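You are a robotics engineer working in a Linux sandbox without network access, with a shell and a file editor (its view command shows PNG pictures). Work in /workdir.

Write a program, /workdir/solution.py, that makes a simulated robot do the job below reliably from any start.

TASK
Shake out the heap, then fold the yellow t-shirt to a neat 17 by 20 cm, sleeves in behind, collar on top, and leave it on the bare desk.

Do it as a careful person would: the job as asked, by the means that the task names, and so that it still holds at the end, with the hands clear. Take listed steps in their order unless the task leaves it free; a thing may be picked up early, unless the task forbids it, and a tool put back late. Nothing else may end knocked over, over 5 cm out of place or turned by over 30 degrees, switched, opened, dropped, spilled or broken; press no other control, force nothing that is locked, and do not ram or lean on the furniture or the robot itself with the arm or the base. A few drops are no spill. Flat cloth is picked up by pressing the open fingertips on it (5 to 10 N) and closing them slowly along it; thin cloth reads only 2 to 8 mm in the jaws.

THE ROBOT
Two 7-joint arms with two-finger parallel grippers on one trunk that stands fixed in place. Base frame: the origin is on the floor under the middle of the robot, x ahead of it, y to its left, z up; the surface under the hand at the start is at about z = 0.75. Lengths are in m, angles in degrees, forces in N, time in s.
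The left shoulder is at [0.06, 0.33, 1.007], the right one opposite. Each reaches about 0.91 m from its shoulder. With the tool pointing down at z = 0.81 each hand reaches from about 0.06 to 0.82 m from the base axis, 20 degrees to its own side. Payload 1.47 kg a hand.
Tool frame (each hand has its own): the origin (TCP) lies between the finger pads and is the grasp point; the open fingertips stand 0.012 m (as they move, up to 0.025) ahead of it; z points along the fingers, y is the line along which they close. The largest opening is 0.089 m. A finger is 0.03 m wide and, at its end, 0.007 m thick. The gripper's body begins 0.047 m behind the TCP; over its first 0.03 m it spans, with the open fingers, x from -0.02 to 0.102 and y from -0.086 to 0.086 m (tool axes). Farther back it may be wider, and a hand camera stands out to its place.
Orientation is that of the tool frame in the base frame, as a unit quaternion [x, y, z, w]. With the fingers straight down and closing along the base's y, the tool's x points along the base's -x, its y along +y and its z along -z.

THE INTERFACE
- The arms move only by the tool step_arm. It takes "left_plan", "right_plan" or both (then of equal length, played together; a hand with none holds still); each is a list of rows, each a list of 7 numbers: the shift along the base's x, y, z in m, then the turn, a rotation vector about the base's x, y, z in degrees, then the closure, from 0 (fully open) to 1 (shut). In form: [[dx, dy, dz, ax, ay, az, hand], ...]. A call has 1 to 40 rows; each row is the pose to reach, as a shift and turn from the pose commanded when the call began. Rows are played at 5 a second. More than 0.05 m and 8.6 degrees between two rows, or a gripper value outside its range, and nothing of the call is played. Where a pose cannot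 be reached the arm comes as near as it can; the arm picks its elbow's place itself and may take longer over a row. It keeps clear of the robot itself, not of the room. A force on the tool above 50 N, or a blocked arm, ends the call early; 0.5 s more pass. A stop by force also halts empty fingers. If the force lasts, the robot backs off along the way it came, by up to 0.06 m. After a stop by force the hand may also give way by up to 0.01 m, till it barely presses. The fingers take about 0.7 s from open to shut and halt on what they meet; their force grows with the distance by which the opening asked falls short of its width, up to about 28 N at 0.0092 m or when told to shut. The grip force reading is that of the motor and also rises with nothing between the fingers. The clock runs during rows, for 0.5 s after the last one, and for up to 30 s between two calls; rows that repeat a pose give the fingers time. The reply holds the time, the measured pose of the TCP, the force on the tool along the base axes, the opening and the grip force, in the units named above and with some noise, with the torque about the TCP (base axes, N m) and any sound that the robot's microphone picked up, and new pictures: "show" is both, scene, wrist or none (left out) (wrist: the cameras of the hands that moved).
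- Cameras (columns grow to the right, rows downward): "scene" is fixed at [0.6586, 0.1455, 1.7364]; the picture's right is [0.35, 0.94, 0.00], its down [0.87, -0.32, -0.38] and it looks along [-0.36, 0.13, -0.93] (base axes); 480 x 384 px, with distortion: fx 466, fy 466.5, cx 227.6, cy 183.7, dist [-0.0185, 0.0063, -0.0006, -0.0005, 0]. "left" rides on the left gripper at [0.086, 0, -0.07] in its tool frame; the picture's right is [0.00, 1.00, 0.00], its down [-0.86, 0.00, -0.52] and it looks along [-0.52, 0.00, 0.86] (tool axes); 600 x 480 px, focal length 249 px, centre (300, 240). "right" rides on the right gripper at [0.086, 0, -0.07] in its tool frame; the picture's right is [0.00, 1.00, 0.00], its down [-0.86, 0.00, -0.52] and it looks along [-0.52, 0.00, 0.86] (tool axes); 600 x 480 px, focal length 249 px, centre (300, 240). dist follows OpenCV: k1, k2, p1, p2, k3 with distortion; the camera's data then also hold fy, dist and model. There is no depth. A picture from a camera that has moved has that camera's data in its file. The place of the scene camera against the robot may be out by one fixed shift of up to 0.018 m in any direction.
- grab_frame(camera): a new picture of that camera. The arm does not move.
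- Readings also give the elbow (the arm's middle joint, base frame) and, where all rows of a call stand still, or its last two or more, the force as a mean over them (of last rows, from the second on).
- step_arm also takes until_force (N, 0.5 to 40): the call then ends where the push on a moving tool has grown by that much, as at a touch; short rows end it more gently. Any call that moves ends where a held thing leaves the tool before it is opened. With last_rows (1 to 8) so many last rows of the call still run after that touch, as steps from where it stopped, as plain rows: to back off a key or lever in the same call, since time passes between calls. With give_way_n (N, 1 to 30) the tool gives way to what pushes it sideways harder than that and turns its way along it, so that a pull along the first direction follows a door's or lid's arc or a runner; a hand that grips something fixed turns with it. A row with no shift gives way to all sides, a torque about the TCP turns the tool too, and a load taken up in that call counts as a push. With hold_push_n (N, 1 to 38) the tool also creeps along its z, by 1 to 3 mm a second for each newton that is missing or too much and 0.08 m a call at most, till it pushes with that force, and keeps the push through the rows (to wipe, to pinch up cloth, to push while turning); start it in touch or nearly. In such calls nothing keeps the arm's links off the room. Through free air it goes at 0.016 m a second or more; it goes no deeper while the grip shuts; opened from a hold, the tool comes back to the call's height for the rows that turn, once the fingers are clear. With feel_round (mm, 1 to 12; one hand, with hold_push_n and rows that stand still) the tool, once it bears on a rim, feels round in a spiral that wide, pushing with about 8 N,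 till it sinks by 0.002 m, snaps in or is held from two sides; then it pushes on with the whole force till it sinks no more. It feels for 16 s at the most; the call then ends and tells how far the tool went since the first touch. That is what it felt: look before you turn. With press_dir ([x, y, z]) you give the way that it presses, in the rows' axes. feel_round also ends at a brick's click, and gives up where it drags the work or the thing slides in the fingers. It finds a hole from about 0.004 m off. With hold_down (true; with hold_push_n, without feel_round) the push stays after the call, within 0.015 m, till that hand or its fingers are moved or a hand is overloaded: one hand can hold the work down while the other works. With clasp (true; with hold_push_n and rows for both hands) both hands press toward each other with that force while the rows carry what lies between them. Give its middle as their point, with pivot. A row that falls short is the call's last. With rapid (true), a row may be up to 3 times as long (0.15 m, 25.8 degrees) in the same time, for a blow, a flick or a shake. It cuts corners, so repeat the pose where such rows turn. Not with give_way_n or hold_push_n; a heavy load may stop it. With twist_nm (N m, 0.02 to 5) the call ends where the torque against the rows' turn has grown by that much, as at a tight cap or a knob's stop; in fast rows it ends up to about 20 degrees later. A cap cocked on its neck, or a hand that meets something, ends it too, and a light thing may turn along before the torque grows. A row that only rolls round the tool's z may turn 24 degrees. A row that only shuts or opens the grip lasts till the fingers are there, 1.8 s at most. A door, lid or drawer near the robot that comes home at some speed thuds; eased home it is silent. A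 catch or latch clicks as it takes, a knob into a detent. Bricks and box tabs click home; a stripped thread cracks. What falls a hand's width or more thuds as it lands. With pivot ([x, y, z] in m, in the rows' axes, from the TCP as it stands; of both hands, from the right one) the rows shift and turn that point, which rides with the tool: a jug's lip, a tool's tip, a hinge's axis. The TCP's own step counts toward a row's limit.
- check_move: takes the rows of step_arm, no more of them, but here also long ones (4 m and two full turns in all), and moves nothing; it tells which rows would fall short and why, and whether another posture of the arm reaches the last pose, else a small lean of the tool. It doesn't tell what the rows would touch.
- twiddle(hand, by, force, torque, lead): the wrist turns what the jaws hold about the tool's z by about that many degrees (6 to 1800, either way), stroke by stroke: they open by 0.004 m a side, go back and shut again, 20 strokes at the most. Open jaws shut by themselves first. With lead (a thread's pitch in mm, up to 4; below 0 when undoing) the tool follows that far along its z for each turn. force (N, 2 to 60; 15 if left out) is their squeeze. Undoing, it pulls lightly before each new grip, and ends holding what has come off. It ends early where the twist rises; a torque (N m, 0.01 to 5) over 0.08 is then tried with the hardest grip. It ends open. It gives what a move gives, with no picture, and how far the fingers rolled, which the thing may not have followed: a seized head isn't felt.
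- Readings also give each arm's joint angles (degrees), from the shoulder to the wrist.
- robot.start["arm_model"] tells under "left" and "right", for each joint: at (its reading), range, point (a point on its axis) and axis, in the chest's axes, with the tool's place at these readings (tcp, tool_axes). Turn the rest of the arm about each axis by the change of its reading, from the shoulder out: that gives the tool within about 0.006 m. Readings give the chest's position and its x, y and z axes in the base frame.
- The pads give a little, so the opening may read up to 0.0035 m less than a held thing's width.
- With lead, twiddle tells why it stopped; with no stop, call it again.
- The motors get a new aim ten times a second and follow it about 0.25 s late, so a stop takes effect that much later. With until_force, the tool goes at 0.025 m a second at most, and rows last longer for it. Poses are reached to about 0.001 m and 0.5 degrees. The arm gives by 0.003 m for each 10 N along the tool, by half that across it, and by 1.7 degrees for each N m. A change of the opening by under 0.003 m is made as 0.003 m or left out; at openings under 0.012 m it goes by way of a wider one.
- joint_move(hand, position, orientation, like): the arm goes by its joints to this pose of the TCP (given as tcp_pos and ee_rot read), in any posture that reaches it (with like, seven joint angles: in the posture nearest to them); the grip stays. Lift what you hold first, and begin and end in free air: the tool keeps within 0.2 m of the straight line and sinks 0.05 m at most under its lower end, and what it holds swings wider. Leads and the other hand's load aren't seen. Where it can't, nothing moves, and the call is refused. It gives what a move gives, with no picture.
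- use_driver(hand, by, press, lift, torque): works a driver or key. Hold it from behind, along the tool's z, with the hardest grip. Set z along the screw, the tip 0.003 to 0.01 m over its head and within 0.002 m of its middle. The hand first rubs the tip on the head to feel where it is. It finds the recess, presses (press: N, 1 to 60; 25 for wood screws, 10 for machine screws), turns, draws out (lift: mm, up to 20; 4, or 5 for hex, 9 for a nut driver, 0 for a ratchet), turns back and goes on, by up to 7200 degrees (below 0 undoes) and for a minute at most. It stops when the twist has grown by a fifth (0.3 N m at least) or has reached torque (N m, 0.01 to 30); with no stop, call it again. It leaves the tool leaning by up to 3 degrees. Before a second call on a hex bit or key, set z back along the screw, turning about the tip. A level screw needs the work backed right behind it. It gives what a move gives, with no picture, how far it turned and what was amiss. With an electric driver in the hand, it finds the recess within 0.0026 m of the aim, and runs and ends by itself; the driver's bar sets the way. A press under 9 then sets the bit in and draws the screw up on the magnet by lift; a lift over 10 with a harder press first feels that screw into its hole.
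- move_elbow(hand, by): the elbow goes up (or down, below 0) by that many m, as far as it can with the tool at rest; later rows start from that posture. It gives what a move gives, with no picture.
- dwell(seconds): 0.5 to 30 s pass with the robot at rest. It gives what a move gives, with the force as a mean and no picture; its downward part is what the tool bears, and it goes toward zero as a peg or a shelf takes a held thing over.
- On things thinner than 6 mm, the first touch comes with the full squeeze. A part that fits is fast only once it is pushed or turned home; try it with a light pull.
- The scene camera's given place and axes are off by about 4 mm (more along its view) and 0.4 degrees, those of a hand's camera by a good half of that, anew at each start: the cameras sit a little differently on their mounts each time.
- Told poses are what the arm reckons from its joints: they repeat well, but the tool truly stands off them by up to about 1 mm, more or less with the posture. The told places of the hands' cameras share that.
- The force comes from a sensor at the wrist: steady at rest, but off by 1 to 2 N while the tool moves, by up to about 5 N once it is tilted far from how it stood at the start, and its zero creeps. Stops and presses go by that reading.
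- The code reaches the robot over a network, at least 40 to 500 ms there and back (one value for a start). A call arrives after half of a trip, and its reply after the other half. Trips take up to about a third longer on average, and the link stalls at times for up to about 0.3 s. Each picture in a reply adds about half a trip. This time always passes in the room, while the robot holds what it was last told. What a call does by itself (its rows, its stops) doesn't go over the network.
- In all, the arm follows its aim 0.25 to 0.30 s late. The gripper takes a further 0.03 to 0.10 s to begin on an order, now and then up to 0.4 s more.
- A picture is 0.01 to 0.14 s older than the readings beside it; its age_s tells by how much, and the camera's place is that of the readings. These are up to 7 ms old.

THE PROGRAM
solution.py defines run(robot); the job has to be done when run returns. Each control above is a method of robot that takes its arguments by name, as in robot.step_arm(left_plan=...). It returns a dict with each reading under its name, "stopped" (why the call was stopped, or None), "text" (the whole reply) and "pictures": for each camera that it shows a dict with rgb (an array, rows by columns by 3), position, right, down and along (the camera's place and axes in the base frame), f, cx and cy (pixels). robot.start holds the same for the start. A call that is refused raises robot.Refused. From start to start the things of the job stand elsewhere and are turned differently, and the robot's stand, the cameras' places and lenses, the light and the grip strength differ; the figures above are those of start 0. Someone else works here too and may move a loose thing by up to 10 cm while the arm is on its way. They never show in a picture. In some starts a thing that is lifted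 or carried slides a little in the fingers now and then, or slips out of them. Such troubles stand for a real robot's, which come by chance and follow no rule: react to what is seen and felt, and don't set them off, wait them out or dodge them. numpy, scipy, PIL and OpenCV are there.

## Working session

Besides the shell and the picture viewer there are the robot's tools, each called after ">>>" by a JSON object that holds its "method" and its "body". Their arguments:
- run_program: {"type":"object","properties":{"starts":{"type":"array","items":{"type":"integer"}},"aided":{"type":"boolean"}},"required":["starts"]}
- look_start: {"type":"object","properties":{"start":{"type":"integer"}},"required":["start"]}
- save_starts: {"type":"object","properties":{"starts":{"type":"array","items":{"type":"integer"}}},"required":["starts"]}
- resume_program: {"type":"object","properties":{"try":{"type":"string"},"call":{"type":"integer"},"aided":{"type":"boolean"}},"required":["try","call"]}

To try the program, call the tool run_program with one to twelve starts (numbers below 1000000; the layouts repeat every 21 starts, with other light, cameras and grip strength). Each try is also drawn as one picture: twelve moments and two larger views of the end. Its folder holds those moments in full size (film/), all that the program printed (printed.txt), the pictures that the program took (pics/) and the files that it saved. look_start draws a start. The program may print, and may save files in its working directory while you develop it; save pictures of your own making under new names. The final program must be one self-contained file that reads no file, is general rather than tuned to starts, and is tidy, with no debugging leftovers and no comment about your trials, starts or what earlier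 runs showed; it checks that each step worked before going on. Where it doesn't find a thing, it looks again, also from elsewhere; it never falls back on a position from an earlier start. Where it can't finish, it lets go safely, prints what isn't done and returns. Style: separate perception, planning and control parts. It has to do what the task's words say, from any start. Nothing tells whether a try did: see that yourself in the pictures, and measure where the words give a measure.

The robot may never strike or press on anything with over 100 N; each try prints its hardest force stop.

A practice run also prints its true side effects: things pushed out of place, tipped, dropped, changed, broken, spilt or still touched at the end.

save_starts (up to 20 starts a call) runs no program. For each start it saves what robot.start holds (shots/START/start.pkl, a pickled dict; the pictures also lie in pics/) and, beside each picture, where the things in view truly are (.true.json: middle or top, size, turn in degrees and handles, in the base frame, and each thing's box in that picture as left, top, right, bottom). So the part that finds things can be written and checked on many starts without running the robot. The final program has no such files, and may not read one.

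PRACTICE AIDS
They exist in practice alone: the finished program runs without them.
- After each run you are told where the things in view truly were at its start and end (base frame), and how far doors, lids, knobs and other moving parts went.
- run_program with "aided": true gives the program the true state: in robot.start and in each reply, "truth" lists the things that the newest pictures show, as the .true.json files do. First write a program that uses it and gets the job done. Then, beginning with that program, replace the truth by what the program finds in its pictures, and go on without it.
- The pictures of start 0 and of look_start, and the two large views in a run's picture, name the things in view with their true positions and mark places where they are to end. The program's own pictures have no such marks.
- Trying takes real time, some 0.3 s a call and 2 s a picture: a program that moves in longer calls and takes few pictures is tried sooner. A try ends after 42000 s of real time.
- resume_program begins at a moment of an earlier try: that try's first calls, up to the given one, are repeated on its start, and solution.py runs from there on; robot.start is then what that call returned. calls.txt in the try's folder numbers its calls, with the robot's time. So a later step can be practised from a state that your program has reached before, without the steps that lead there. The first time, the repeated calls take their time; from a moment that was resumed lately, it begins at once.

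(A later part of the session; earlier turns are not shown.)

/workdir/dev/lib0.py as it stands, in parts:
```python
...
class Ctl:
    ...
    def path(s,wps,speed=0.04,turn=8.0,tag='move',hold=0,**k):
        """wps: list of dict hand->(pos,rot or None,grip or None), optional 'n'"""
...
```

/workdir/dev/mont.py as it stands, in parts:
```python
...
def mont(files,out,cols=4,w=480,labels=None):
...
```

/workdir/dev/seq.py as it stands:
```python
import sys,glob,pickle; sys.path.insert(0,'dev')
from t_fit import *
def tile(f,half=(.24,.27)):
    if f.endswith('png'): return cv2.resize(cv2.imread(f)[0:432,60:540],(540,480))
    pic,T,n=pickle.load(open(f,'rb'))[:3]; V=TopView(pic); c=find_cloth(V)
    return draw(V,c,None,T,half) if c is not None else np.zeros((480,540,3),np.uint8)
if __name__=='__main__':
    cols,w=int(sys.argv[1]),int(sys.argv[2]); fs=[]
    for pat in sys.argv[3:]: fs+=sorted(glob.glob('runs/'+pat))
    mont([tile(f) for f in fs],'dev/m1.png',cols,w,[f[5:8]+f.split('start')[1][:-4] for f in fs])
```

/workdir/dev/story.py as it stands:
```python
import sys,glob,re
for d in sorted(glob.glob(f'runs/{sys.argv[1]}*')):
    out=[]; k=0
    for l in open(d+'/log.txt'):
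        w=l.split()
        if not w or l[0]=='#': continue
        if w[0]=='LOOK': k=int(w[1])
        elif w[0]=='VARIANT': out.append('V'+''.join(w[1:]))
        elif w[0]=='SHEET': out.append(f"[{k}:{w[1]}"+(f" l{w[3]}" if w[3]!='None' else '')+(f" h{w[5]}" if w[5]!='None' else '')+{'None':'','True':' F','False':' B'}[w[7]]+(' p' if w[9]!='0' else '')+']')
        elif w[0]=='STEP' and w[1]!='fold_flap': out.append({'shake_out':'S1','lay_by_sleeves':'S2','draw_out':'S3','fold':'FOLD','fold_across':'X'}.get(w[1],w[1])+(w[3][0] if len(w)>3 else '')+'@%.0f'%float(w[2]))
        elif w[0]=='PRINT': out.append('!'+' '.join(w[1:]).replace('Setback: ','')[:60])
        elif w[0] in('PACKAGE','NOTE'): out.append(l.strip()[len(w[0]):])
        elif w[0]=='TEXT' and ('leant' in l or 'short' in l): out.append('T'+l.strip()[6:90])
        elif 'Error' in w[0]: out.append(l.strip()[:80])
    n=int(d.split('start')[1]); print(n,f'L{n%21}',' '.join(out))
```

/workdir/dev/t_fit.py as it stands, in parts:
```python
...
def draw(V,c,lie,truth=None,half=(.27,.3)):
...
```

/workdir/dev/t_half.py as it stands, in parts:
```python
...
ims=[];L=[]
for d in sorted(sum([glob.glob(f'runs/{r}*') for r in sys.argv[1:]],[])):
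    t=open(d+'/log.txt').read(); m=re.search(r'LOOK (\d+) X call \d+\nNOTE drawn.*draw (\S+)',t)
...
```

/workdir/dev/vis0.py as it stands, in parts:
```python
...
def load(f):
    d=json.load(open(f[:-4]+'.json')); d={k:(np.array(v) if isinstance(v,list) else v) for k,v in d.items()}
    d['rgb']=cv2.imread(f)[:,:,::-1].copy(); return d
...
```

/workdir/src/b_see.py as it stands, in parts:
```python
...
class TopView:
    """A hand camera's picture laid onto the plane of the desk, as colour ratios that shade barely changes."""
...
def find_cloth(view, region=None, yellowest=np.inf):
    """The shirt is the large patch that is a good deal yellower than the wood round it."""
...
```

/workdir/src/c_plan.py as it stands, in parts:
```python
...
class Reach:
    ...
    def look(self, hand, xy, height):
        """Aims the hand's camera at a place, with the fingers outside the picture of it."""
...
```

>>> {"method": "run_program", "body": {"starts": [588,610,591,614,595,617,598,620,601,623,605,627], "aided": true}}

```text
start 588: the program ran to its end; ended at 357 s after 165 calls; force stops 0; side effects: none; picture: runs/026_start588/film.png
truly, at the start (base frame, m): bare desk top [0.515, 0.094, 0.75], turned -90.0 degrees; yellow t-shirt middle [0.451, 0.559, 0.784], its own corners (two of the hem, then the upper outer ends) [[0.359, 0.514, 0.753], [0.451, 0.524, 0.751], [0.529, 0.497, 0.754], [0.404, 0.649, 0.751]], the middle of its top edge [0.539, 0.612, 0.761], 23% lying open
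truly, at the end (base frame, m): bare desk top [0.515, 0.094, 0.75], turned -90.0 degrees; yellow t-shirt middle [0.543, 0.344, 0.764], its own corners (two of the hem, then the upper outer ends) [[0.622, 0.367, 0.763], [0.613, 0.317, 0.762], [0.546, 0.358, 0.757], [0.556, 0.306, 0.763]], the middle of its top edge [0.586, 0.349, 0.789], 26% lying open; blue towel middle [0.437, -0.412, 0.771], its own corners [[0.443, -0.367, 0.753], [0.511, -0.479, 0.753], [0.442, -0.53, 0.758], [0.334, -0.327, 0.754]], 29% lying open
Folded to 16.7 by 18.2 cm.
Done: the shirt lies folded on the desk.

start 610: the program ran to its end; ended at 349 s after 189 calls; force stops 0; side effects: none; picture: runs/026_start610/film.png
truly, at the start (base frame, m): bare desk top [0.515, -0.106, 0.75], turned -90.0 degrees; yellow t-shirt middle [0.47, 0.403, 0.784], its own corners (two of the hem, then the upper outer ends) [[0.37, 0.383, 0.753], [0.462, 0.369, 0.751], [0.53, 0.324, 0.754], [0.448, 0.502, 0.751]], the middle of its top edge [0.569, 0.433, 0.761], 23% lying open; white box middle [0.712, -0.35, 0.825], turned -93.0 degrees
truly, at the end (base frame, m): bare desk top [0.515, -0.106, 0.75], turned -90.0 degrees; yellow t-shirt middle [0.591, 0.057, 0.766], its own corners (two of the hem, then the upper outer ends) [[0.663, 0.169, 0.756], [0.641, 0.037, 0.758], [0.636, 0.012, 0.771], [0.598, 0.111, 0.768]], the middle of its top edge [0.647, 0.044, 0.792], 28% lying open; blue towel middle [0.437, -0.612, 0.771], its own corners [[0.443, -0.567, 0.753], [0.511, -0.679, 0.753], [0.442, -0.73, 0.758], [0.334, -0.527, 0.754]], 29% lying open
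Folded to 19.1 by 19.7 cm.
Not done: the folded shirt is not a neat 17 by 20 cm.

start 591: the program ran to its end; ended at 303 s after 159 calls; force stops 0; side effects: none; picture: runs/026_start591/film.png
truly, at the start (base frame, m): bare desk top [0.665, -0.156, 0.75], turned -90.0 degrees; yellow t-shirt middle [0.607, 0.289, 0.784], its own corners (two of the hem, then the upper outer ends) [[0.506, 0.295, 0.753], [0.59, 0.258, 0.751], [0.645, 0.197, 0.754], [0.611, 0.391, 0.751]], the middle of its top edge [0.711, 0.292, 0.761], 23% lying open
truly, at the end (base frame, m): bare desk top [0.665, -0.156, 0.75], turned -90.0 degrees; yellow t-shirt middle [0.583, 0.053, 0.756], its own corners (two of the hem, then the upper outer ends) [[0.728, 0.205, 0.754], [0.772, -0.065, 0.753], [0.548, -0.154, 0.758], [0.524, 0.256, 0.751]], the middle of its top edge [0.583, 0.038, 0.756], 69% lying open
time up

start 614: the program ran to its end; ended at 303 s after 141 calls; force stops 0; side effects: none; picture: runs/026_start614/film.png
truly, at the start (base frame, m): bare desk top [0.465, 0.244, 0.75], turned -90.0 degrees; yellow t-shirt middle [0.403, 0.718, 0.784], its own corners (two of the hem, then the upper outer ends) [[0.315, 0.668, 0.753], [0.406, 0.683, 0.751], [0.485, 0.661, 0.754], [0.351, 0.805, 0.751]], the middle of its top edge [0.488, 0.777, 0.761], 23% lying open; white box middle [0.662, 0.0, 0.825], turned -93.0 degrees; blue towel middle [0.387, -0.262, 0.771], its own corners [[0.393, -0.217, 0.753], [0.461, -0.329, 0.753], [0.392, -0.38, 0.758], [0.284, -0.177, 0.754]], 29% lying open; thick USB cable middle [0.77, 0.216, 0.759]; camera base middle [0.834, 0.106, 0.76], turned -128.0 degrees
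truly, at the end (base frame, m): bare desk top [0.465, 0.244, 0.75], turned -90.0 degrees; yellow t-shirt middle [0.414, 0.452, 0.757], its own corners (two of the hem, then the upper outer ends) [[0.603, 0.597, 0.753], [0.587, 0.319, 0.754], [0.334, 0.252, 0.752], [0.322, 0.579, 0.751]], the middle of its top edge [0.267, 0.438, 0.752], 83% lying open; blue towel middle [0.387, -0.262, 0.771], its own corners [[0.393, -0.217, 0.753], [0.461, -0.329, 0.753], [0.392, -0.38, 0.758], [0.284, -0.177, 0.754]], 29% lying open
time up

start 595: the program ran to its end; ended at 329 s after 152 calls; force stops 0; side effects: none; picture: runs/026_start595/film.png
truly, at the start (base frame, m): bare desk top [0.615, 0.094, 0.75], turned -90.0 degrees; yellow t-shirt middle [0.559, 0.542, 0.784], its own corners (two of the hem, then the upper outer ends) [[0.473, 0.488, 0.753], [0.563, 0.507, 0.751], [0.643, 0.489, 0.754], [0.503, 0.626, 0.751]], the middle of its top edge [0.641, 0.604, 0.761], 23% lying open; white box middle [0.812, -0.15, 0.825], turned -93.0 degrees
truly, at the end (base frame, m): bare desk top [0.615, 0.094, 0.75], turned -90.0 degrees; yellow t-shirt middle [0.532, 0.322, 0.755], its own corners (two of the hem, then the upper outer ends) [[0.527, 0.271, 0.752], [0.461, 0.123, 0.752], [0.736, 0.222, 0.755], [0.438, 0.547, 0.761]], the middle of its top edge [0.648, 0.446, 0.752], 79% lying open; blue towel middle [0.537, -0.412, 0.771], its own corners [[0.543, -0.367, 0.753], [0.611, -0.479, 0.753], [0.542, -0.53, 0.758], [0.434, -0.327, 0.754]], 29% lying open
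time up

start 617: the program ran to its end; ended at 354 s after 179 calls; force stops 0; side effects: none; picture: runs/026_start617/film.png
truly, at the start (base frame, m): bare desk top [0.415, 0.194, 0.75], turned -90.0 degrees; yellow t-shirt middle [0.302, 0.694, 0.784], its own corners (two of the hem, then the upper outer ends) [[0.204, 0.666, 0.753], [0.296, 0.659, 0.751], [0.368, 0.62, 0.754], [0.272, 0.791, 0.751]], the middle of its top edge [0.398, 0.731, 0.761], 23% lying open; white box middle [0.612, -0.05, 0.825], turned -93.0 degrees; thick USB cable middle [0.72, 0.166, 0.759]; camera base middle [0.784, 0.056, 0.76], turned -128.0 degrees; battery charger plug middle [0.789, 0.149, 0.755], turned 100.0 degrees; thick USB cable USB-A plug middle [0.836, 0.11, 0.784], turned -45.0 degrees; battery charger cord middle [0.821, 0.202, 0.761]; battery charger middle [0.843, 0.119, 0.765], turned 178.0 degrees
truly, at the end (base frame, m): bare desk top [0.415, 0.194, 0.75], turned -90.0 degrees; yellow t-shirt middle [0.331, 0.319, 0.755], its own corners (two of the hem, then the upper outer ends) [[0.496, 0.473, 0.752], [0.503, 0.187, 0.762], [0.27, 0.094, 0.754], [0.275, 0.54, 0.761]], the middle of its top edge [0.35, 0.316, 0.756], 70% lying open; blue towel middle [0.337, -0.312, 0.771], its own corners [[0.343, -0.267, 0.753], [0.411, -0.379, 0.753], [0.342, -0.43, 0.758], [0.234, -0.227, 0.754]], 29% lying open
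time up

start 598: the program ran to its end; ended at 309 s after 151 calls; force stops 0; side effects: none; picture: runs/026_start598/film.png
truly, at the start (base frame, m): bare desk top [0.715, -0.106, 0.75], turned -90.0 degrees; yellow t-shirt middle [0.648, 0.309, 0.784], its own corners (two of the hem, then the upper outer ends) [[0.547, 0.292, 0.753], [0.638, 0.275, 0.751], [0.705, 0.228, 0.754], [0.628, 0.409, 0.751]], the middle of its top edge [0.747, 0.336, 0.761], 23% lying open
truly, at the end (base frame, m): bare desk top [0.715, -0.106, 0.75], turned -90.0 degrees; yellow t-shirt middle [0.641, 0.131, 0.765], its own corners (two of the hem, then the upper outer ends) [[0.71, 0.172, 0.76], [0.75, 0.076, 0.769], [0.651, 0.124, 0.754], [0.654, 0.185, 0.764]], the middle of its top edge [0.709, 0.126, 0.765], 28% lying open
Folded to 18.9 by 19.9 cm.
Done: the shirt lies folded on the desk.

start 620: the program ran to its end; ended at 301 s after 148 calls; force stops 0; side effects: none; picture: runs/026_start620/film.png
truly, at the start (base frame, m): bare desk top [0.515, 0.294, 0.75], turned -90.0 degrees; yellow t-shirt middle [0.434, 0.712, 0.784], its own corners (two of the hem, then the upper outer ends) [[0.35, 0.654, 0.753], [0.439, 0.677, 0.751], [0.52, 0.663, 0.754], [0.374, 0.794, 0.751]], the middle of its top edge [0.513, 0.778, 0.761], 23% lying open; white box middle [0.713, 0.05, 0.825], turned -93.0 degrees; blue towel middle [0.437, -0.212, 0.771], its own corners [[0.443, -0.167, 0.753], [0.511, -0.279, 0.753], [0.442, -0.33, 0.758], [0.334, -0.127, 0.754]], 29% lying open; thick USB cable middle [0.82, 0.266, 0.759]
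truly, at the end (base frame, m): bare desk top [0.515, 0.294, 0.75], turned -90.0 degrees; yellow t-shirt middle [0.433, 0.43, 0.756], its own corners (two of the hem, then the upper outer ends) [[0.608, 0.579, 0.752], [0.607, 0.287, 0.756], [0.365, 0.217, 0.753], [0.375, 0.638, 0.768]], the middle of its top edge [0.428, 0.44, 0.756], 71% lying open; blue towel middle [0.437, -0.212, 0.771], its own corners [[0.443, -0.167, 0.753], [0.511, -0.279, 0.753], [0.442, -0.33, 0.758], [0.334, -0.127, 0.754]], 29% lying open
time up

start 601: the program ran to its end; ended at 357 s after 150 calls; force stops 0; side effects: none; picture: runs/026_start601/film.png
truly, at the start (base frame, m): bare desk top [0.565, 0.144, 0.75], turned -90.0 degrees; yellow t-shirt middle [0.518, 0.594, 0.784], its own corners (two of the hem, then the upper outer ends) [[0.417, 0.602, 0.753], [0.5, 0.563, 0.751], [0.554, 0.5, 0.754], [0.525, 0.695, 0.751]], the middle of its top edge [0.621, 0.594, 0.761], 23% lying open; white box middle [0.762, -0.1, 0.825], turned -93.0 degrees
truly, at the end (base frame, m): bare desk top [0.565, 0.144, 0.75], turned -90.0 degrees; yellow t-shirt middle [0.483, 0.315, 0.755], its own corners (two of the hem, then the upper outer ends) [[0.402, 0.547, 0.769], [0.571, 0.329, 0.763], [0.404, 0.077, 0.753], [0.647, 0.451, 0.754]], the middle of its top edge [0.593, 0.215, 0.752], 68% lying open; blue towel middle [0.487, -0.362, 0.771], its own corners [[0.493, -0.317, 0.753], [0.561, -0.429, 0.753], [0.492, -0.48, 0.758], [0.384, -0.277, 0.754]], 29% lying open
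time up

start 623: the program ran to its end; ended at 309 s after 170 calls; force stops 0; side effects: none; picture: runs/026_start623/film.png
truly, at the start (base frame, m): bare desk top [0.515, -0.006, 0.75], turned -90.0 degrees; yellow t-shirt middle [0.468, 0.454, 0.784], its own corners (two of the hem, then the upper outer ends) [[0.377, 0.409, 0.753], [0.468, 0.418, 0.751], [0.546, 0.392, 0.754], [0.421, 0.544, 0.751]], the middle of its top edge [0.556, 0.508, 0.761], 23% lying open; white box middle [0.712, -0.25, 0.825], turned -93.0 degrees; thick USB cable middle [0.82, -0.034, 0.759]; battery charger plug middle [0.889, -0.051, 0.755], turned 100.0 degrees; camera base middle [0.884, -0.145, 0.76], turned -128.0 degrees; battery charger cord middle [0.921, 0.002, 0.761]; thick USB cable USB-A plug middle [0.936, -0.09, 0.784], turned -45.0 degrees
truly, at the end (base frame, m): bare desk top [0.515, -0.006, 0.75], turned -90.0 degrees; yellow t-shirt middle [0.414, 0.163, 0.755], its own corners (two of the hem, then the upper outer ends) [[0.348, 0.401, 0.758], [0.479, 0.205, 0.764], [0.355, -0.051, 0.77], [0.598, 0.263, 0.757]], the middle of its top edge [0.505, 0.043, 0.752], 68% lying open; blue towel middle [0.437, -0.512, 0.771], its own corners [[0.443, -0.467, 0.753], [0.511, -0.579, 0.753], [0.442, -0.63, 0.758], [0.334, -0.427, 0.754]], 29% lying open
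time up

start 605: the program ran to its end; ended at 333 s after 166 calls; force stops 0; side effects: none; picture: runs/026_start605/film.png
truly, at the start (base frame, m): bare desk top [0.665, -0.056, 0.75], turned -90.0 degrees; yellow t-shirt middle [0.616, 0.407, 0.784], its own corners (two of the hem, then the upper outer ends) [[0.524, 0.363, 0.753], [0.616, 0.371, 0.751], [0.693, 0.344, 0.754], [0.57, 0.498, 0.751]], the middle of its top edge [0.705, 0.459, 0.761], 23% lying open
truly, at the end (base frame, m): bare desk top [0.665, -0.056, 0.75], turned -90.0 degrees; yellow t-shirt middle [0.612, 0.199, 0.765], its own corners (two of the hem, then the upper outer ends) [[0.702, 0.214, 0.76], [0.674, 0.172, 0.764], [0.645, 0.228, 0.764], [0.621, 0.168, 0.762]], the middle of its top edge [0.648, 0.198, 0.787], 27% lying open
Folded to 17.8 by 18.9 cm.
Done: the shirt lies folded on the desk.

start 627: the program ran to its end; ended at 307 s after 167 calls; force stops 0; side effects: none; picture: runs/026_start627/film.png
truly, at the start (base frame, m): bare desk top [0.565, -0.106, 0.75], turned -90.0 degrees; yellow t-shirt middle [0.55, 0.36, 0.784], its own corners (two of the hem, then the upper outer ends) [[0.459, 0.314, 0.753], [0.551, 0.324, 0.751], [0.629, 0.299, 0.754], [0.502, 0.449, 0.751]], the middle of its top edge [0.638, 0.414, 0.761], 23% lying open
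truly, at the end (base frame, m): bare desk top [0.565, -0.106, 0.75], turned -90.0 degrees; yellow t-shirt middle [0.465, 0.111, 0.757], its own corners (two of the hem, then the upper outer ends) [[0.442, 0.298, 0.764], [0.592, 0.096, 0.761], [0.393, -0.108, 0.77], [0.577, 0.256, 0.754]], the middle of its top edge [0.545, 0.025, 0.752], 53% lying open; blue towel middle [0.487, -0.612, 0.771], its own corners [[0.493, -0.567, 0.753], [0.561, -0.679, 0.753], [0.492, -0.73, 0.758], [0.384, -0.527, 0.754]], 29% lying open
time up
```

```bash
cd /workdir; python3 dev/story.py 026 | cut -c1-420; cat dev/grid.py
```

```text
588 L0 V26 [4:a25 p] S1l@19 [6:a87 l5.3 B] S1r@80 [8:a82 l5.6 F p] S2@149 [9:a85 l7.2 h4.3 B] S3@192 [10:a114 l5.0 h3.4 B] FOLD@226  edges -73/73 -78/78 -80/82 -79/77 -82/82 -82/84 -83/83 X@306  drawn (array([-4., -5.]), 3, 2.8) draw 0.09  {'length': 0.182, 'width': 0.167, 'fullness': 0.89, 'front_up': 1.0} !Folded to 16.7 by 18.2 cm. !Done: the shirt lies folded on the desk.
591 L3 V26 T'left hand out of reach, approached as far as the arm can: row 9 (row 9: the arm is  [4:a25 p] S1l@20 [6:a86 l5.3 h1.3] S3@75 [7:a117 l5.3 h2.3 F p] S1l@102 [9:a64 l7.6 B] S1l@158 [11:a85 l1.9 B] S1l@211 [13:a74 l2.8 F] S2@269 [14:a83 l5.7 h1.7]
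595 L7 V26 [4:a25 p] S1l@20 [6:a90 l6.1 h1.3 F p] S1l@90 [8:a71 l3.8 F] S2@159 [9:a84 l6.7 h2.6 F] S1l@200 [11:a77 l4.4 B] S1l@263 [13:a96 l4.9 F p]
598 L10 V26 [4:a25 p] S1l@20 [6:a87 l2.7 h1.6 F] S1l@78 [8:a76 l2.9 F] S2@139 [9:a88 l4.1 h1.8 B] S3@175 [10:a115 l5.9 h2.2 B] FOLD@206  edges -81/88 -93/90 -90/91 -86/87 -74/87 -82/83 -90/80 X@262  drawn (array([-3.,  9.]), -5, 2.8) draw 0.18  {'length': 0.199, 'width': 0.189, 'fullness': 0.872, 'front_up': 1.0} !Folded to 18.9 by 19.9 cm. !Done: the shirt lies folded on the desk.
601 L13 V26 [4:a25 p] S1l@21 [6:a108 h2.4 p] S1l@88 [8:a68 l5.0 p] S2@157 [9:a105 l6.9 h2.6] S3@216 [10:a110 h2.3] S3@248 [11:a104 h1.2] S1l@285 [13:a84 l4.9 F]
605 L17 V26 [4:a25 p] S1l@20 [6:a79 l5.2 B] S1r@77 [8:a76 l5.9 F p] S2@141 [9:a90 l4.9 h1.1 B] S3@180 [10:a117 l6.8 h3.1] FOLD@211  edges -70/78 -77/82 -79/71 -80/78 -77/83 -88/90 -91/93 X@286  drawn (array([ 3., 12.]), -3, 4.6) draw 0.16  {'length': 0.189, 'width': 0.178, 'fullness': 0.908, 'front_up': 1.0} !Folded to 17.8 by 18.9 cm. !Done: the shirt lies folded on the desk.
610 L1 V26 [4:a24 p] S1l@16 [6:a87 l5.7 h1.4 F] S1l@70 [8:a82 l4.2 F p] S2@130 [9:a87 l10.8 h1.6 B] S3@161 [10:a105 h3.1] S3@189 [11:a105 l8.3 h3.8] S2@214 [12:a111 h2.3] FOLD@245  edges -93/78 -97/86 -69/95 -74/94 -76/73 -83/75 -92/80 X@317  drawn (array([-14.,  -2.]), 4, 3.7) draw 0.03  {'length': 0.197, 'width': 0.191, 'fullness': 0.828, 'front_up': 1.0} !Folded to 19.1 by 19.7 cm. !Not done: the folded shirt is n
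614 L5 V26 [4:a25 p] S1l@18 [6:a54] S1l@74 [8:a90 l5.7 h2.2 F p] S1l@132 [10:a73 l3.2 F] S2@191 [11:a86 l7.2 h3.4 B] S3@233 [12:a100 h2.9] S3@270 [13:a101 h2.6]
617 L8 V26 [4:a25 p] S1l@18 [6:a83 l5.4 B] S1l@80 [8:a78 l3.9 F p] S2@137 [9:a88 l4.3 h3.1 B] S3@170 [10:a99] S1l@200 [12:a63 l7.8 B p] S1r@254 [15:a85 l3.4 h1.2 B]
620 L11 V26 [4:a25 p] S1l@19 [6:a86 l6.9 h0.9 F p] S1l@80 [8:a75 l5.6 F p] S2@140 T'right hand out of reach, approached as far as the arm can: row 3 (row 3: the arm is T'right hand out of reach, approached as far as the arm can: row 1 (row 1: the arm is [9:a87 l9.1 F] S1l@184 [11:a70 l6.1 B] S1l@244 [13:a83 l5.2 h1.3]
623 L14 V26 [4:a25 p] S1l@19 [7:a57] S1l@110 [10:a61 l6.6] S1l@195 [12:a80 l5.3 B] S1r@248 [14:a81 l2.5 F]
627 L18 V26 [4:a24 p] S1l@20 [6:a81 l5.7 F p] S2@73 [7:a85 l7.8 h1.8 B] S3@105 [8:a101] S1l@130 [11:a91 l4.9 B] S1l@217 [14:a61 l9.8 B]
"""rows of looks per start: python3 dev/grid.py run width starts [skip-tags]"""
import sys,glob,re; sys.path.insert(0,'dev')
from seq import *
run,w=sys.argv[1],int(sys.argv[2]); cols=1900//w; ims=[];L=[]
for d in sorted(glob.glob(f'runs/{run}*')):
    n=d.split('start')[1]
    if len(sys.argv)>3 and sys.argv[3]!='all' and n not in sys.argv[3].split(','): continue
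    txt=open(d+'/log.txt').read(); state={int(m) for m in re.findall(r'LOOK (\d+) \S+ call \d+\n(?:#.*\n)*SHEET',txt)}
    fs=[f for f in sorted(glob.glob(d+'/look*.pkl')) if 'survey' not in f]; mode=sys.argv[4] if len(sys.argv)>4 else 'state'
    if mode=='state': fs=[f for f in fs if int(f.split('look')[1][:2]) in state or '_X' in f]
    elif mode!='all': fs=[f for f in fs if f.split('_')[-1][:-4] in mode.split(',')]
    ims+=[tile(f,(.24,.28)) for f in fs]; L+=[n+'/'+f.split('look')[1][:-4] for f in fs]
mont(ims,'dev/m1.png',cols,w,L)
```

```bash
cd /workdir; cat > dev/rows.py <<'E'
"""one row of state looks per start: python3 dev/rows.py run width starts"""
import sys,glob,re; sys.path.insert(0,'dev')
from seq import *
run,w=sys.argv[1],int(sys.argv[2]); rows=[]
for d in sorted(glob.glob(f'runs/{run}*')):
    n=d.split('start')[1]
    if sys.argv[3]!='all' and n not in sys.argv[3].split(','): continue
    txt=open(d+'/log.txt').read(); state={int(m) for m in re.findall(r'LOOK (\d+) \S+ call \d+\n(?:#.*\n)*SHEET',txt)}
    fs=[f for f in sorted(glob.glob(d+'/look*.pkl')) if 'survey' not in f and int(f.split('look')[1][:2]) in state]
    rows.append([(tile(f,(.22,.28)),n+'/'+f.split('look')[1][:-4]) for f in fs])
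cols=max(map(len,rows)); z=np.zeros_like(rows[0][0][0]); cells=sum([r+[(z,'')]*(cols-len(r)) for r in rows],[])
mont([c[0] for c in cells],'dev/m1.png',cols,w,[c[1] for c in cells])
E
python3 dev/rows.py 026 250 588,591,595,598,601,605; cp dev/m1.png dev/m2.png; python3 dev/rows.py 026 250 610,614,617,620,623,627; sed -n 1,24p dev/t_fit.py
```

```text
import sys,glob,time; sys.path.insert(0,'dev')
from t_see import *
exec(open('src/b_fit.py').read())
def draw(V,c,lie,truth=None,half=(.27,.3)):
    im=V.rgb[:,:,::-1].astype(np.float32); im=np.clip(im*235/np.percentile(im,99.7),0,255).astype(np.uint8).copy()
    im=cv2.resize(im,None,fx=2,fy=2,interpolation=cv2.INTER_CUBIC)
    px=lambda p: np.round(to_cell(p)[...,::-1]*2+.5).astype(np.int32)
    cv2.polylines(im,[px(c.outline)],True,(255,0,255),1)
    if lie is not None:
        R=resample(OUTLINE,400)
        for p,b in zip(px(lie.place(R)),lie.beyond(lie.spread(R))>0): cv2.circle(im,tuple(p),1,(255,255,0) if b else (0,255,0),-1)
    if truth:
        for p,k in zip(truth['own_corners']+[truth['neck']],'ABCDN'):
            cv2.circle(im,tuple(px(np.array(p))),4,(0,0,255) if k in 'AB' else (255,0,0) if k in 'CD' else (255,255,255),-1)
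    a,b=(2*to_cell(c.centre-half)).astype(int),(2*to_cell(c.centre+half)).astype(int)
    im=cv2.copyMakeBorder(im,300,300,300,300,cv2.BORDER_CONSTANT)[a[0]+300:b[0]+300,a[1]+300:b[1]+300]
    return im[::-1,::-1].copy()
if __name__=='__main__':
    ims=[];L=[]
    for f in ['runs/006_start22/pics/029_left.png','runs/006_start22/pics/029_right.png',sorted(glob.glob('runs/007_start22/pics/*left.png'))[-1]]:
        V=TopView(load(f)); c=find_cloth(V)
        for cr in (False,True):
            t=time.time(); lie=fit_lie(c,cr); ims.append(draw(V,c,lie)); L.append(f'{lie.error:.4f} {lie.worst:.3f} {time.time()-t:.1f}s')
    mont(ims,'dev/m1.png',3,560,L)
```

View /workdir/dev/m2.png

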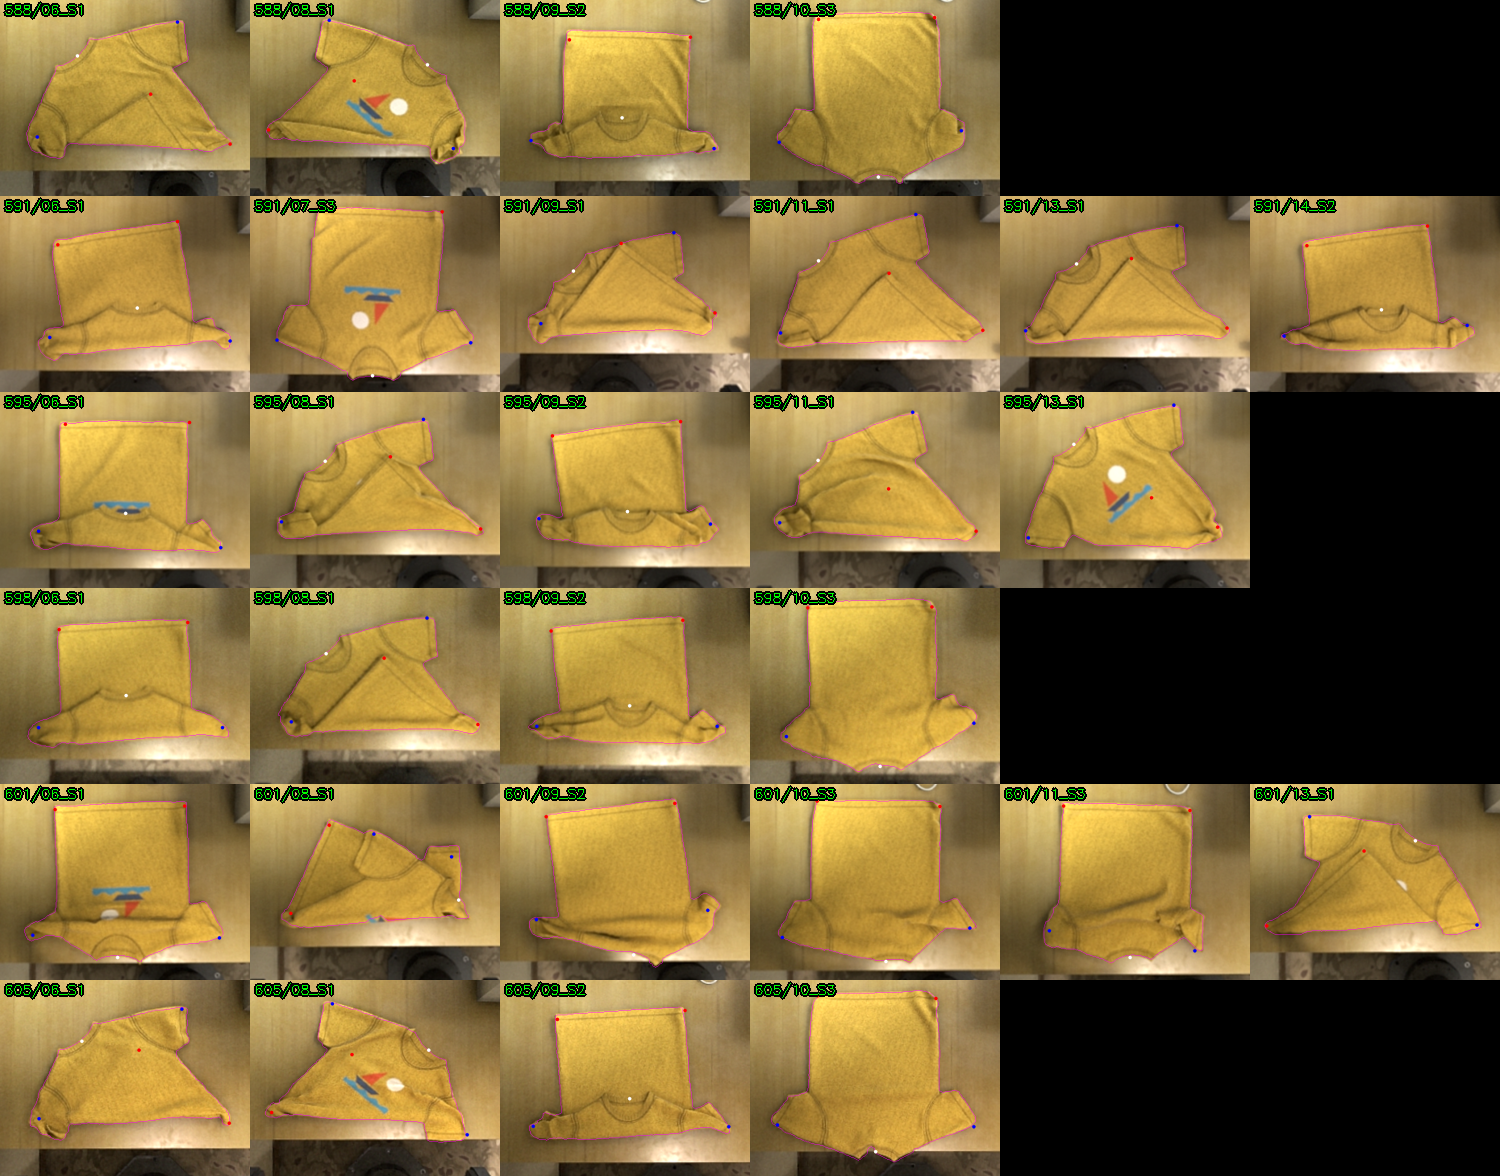

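View /workdir/dev/m1.png

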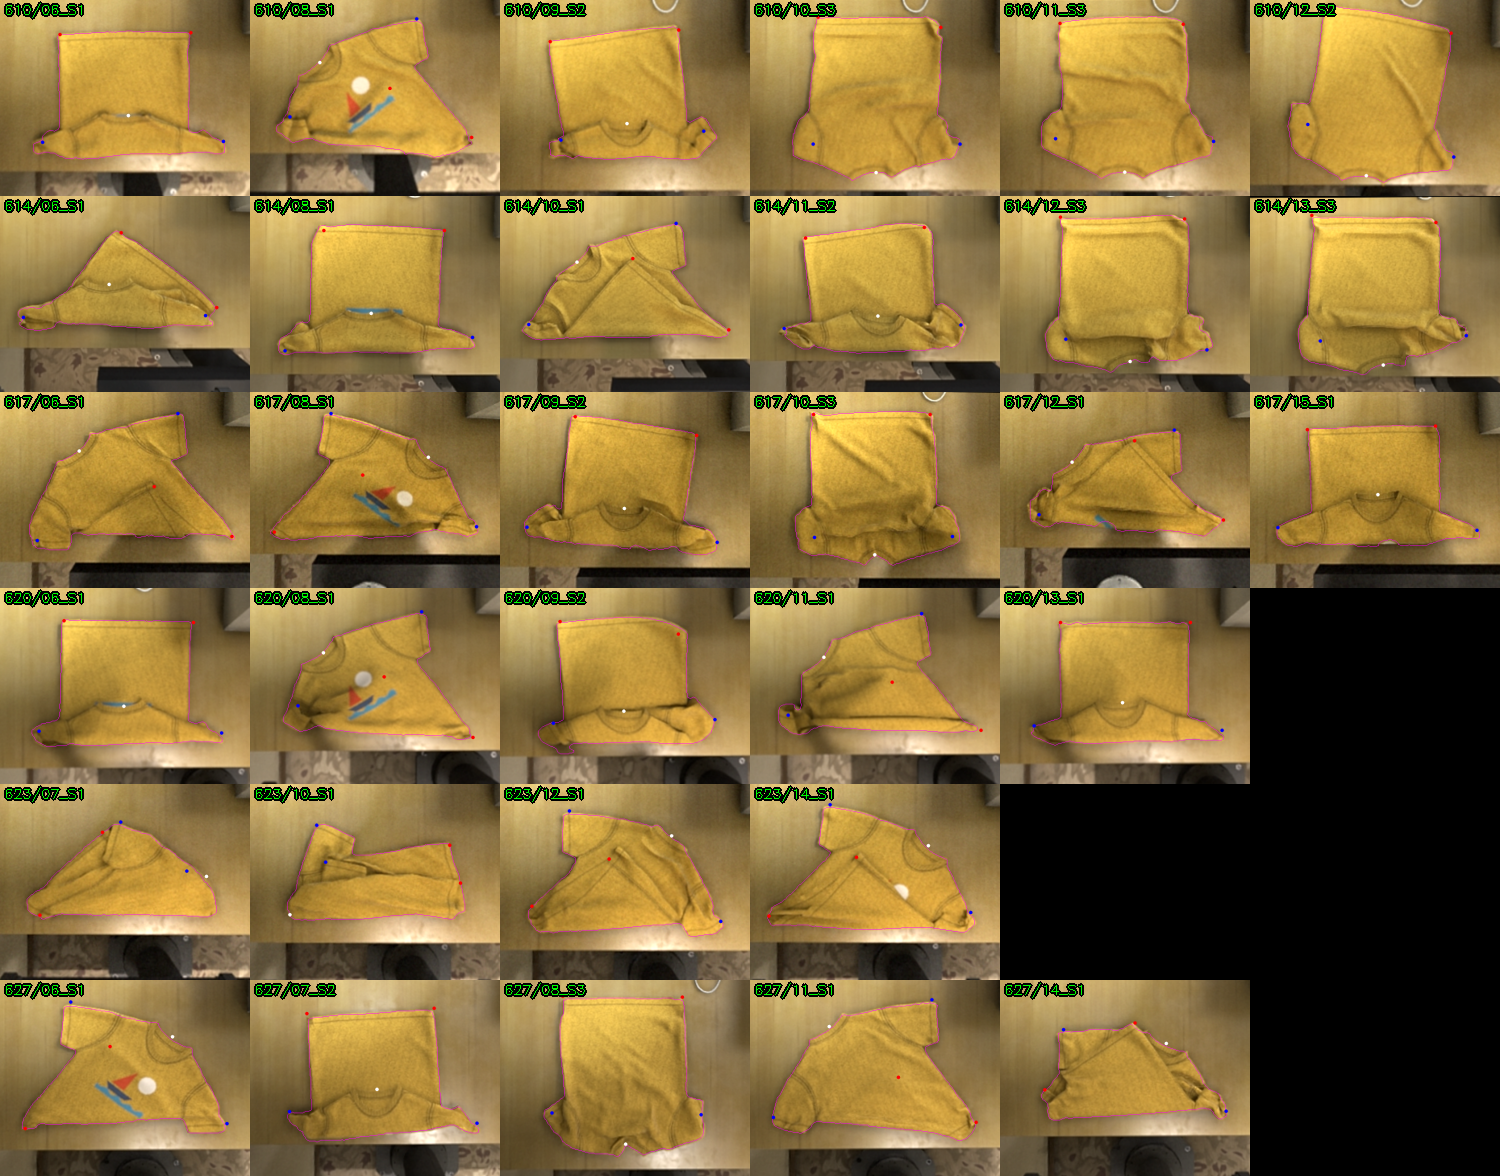

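```bash
cd /workdir; cat > dev/folds.py <<'E'
"""per fold: long package before the cross fold, and the final look. python3 dev/folds.py runs width [starts]"""
import sys,glob,pickle,re; sys.path.insert(0,'dev')
from seq import *
ims=[];L=[]
for run in sys.argv[1].split(','):
  for d in sorted(glob.glob(f'runs/{run}*')):
    if len(sys.argv)>3 and d.split('start')[1] not in sys.argv[3].split(','): continue
    t=open(d+'/log.txt').read(); ld=lambda k:pickle.load(open(glob.glob(d+'/look%02d*'%k)[0],'rb'))
    for m in re.finditer(r'LOOK (\d+) \S+ call \d+\nNOTE drawn',t):
        k=int(m[1]); row=[]
        for j,half in ((k-1,(.2,.115)),(k+1,(.135,.135))):
            try: pic,T,n=ld(j)
            except IndexError: continue
            V=TopView(pic,.012); c=find_cloth(V); im=draw(V,c,None,T,half); row.append(cv2.resize(im,(int(400*half[1]/half[0]),400),interpolation=cv2.INTER_CUBIC))
        if len(row)==2: ims.append(np.hstack(row)); L.append(d[5:8]+' '+d.split('start')[1]+'/'+m[1])
w=int(sys.argv[2]); mont(ims,'dev/m1.png',min(len(ims),1900//w),w,L)
E
python3 dev/folds.py 026 640
```

```text
(no output)
```

View /workdir/dev/m1.png

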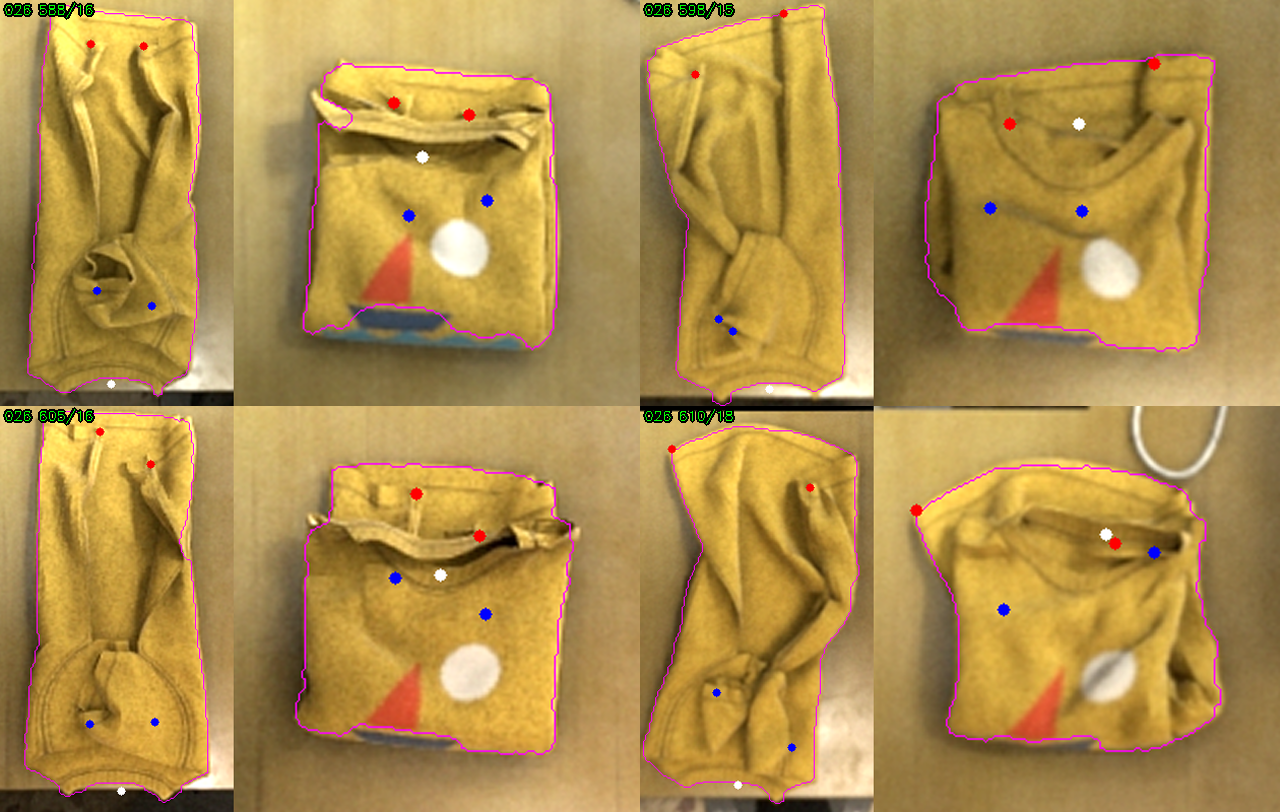

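```bash
cd /workdir; cat > dev/frows.py <<'E'
"""one row of side-fold looks per fold: python3 dev/frows.py runs width [starts]"""
import sys,glob,re; sys.path.insert(0,'dev')
from seq import *
w=int(sys.argv[2]); rows=[]
for d in sorted(sum([glob.glob(f'runs/{r}*') for r in sys.argv[1].split(',')],[])):
    n=d.split('start')[1]
    if len(sys.argv)>3 and n not in sys.argv[3].split(','): continue
    fs=sorted(glob.glob(d+'/look*.pkl'))
    for i,f in enumerate(fs):
        if f.endswith('_F.pkl'):
            if not fs[i-1].endswith('_F.pkl'): rows.append([fs[i-1]])
            rows[-1].append(f)
rows=[[(tile(f,(.225,.25)),f[5:8]+' '+f.split('start')[1].replace('look','')[:-4]) for f in r] for r in rows]
cols=max(map(len,rows)); z=np.zeros_like(rows[0][0][0]); cells=sum([r+[(z,'')]*(cols-len(r)) for r in rows],[])
mont([c[0] for c in cells],'dev/m1.png',cols,w,[c[1] for c in cells])
E
python3 dev/frows.py 026 270
```

```text
(no output)
```

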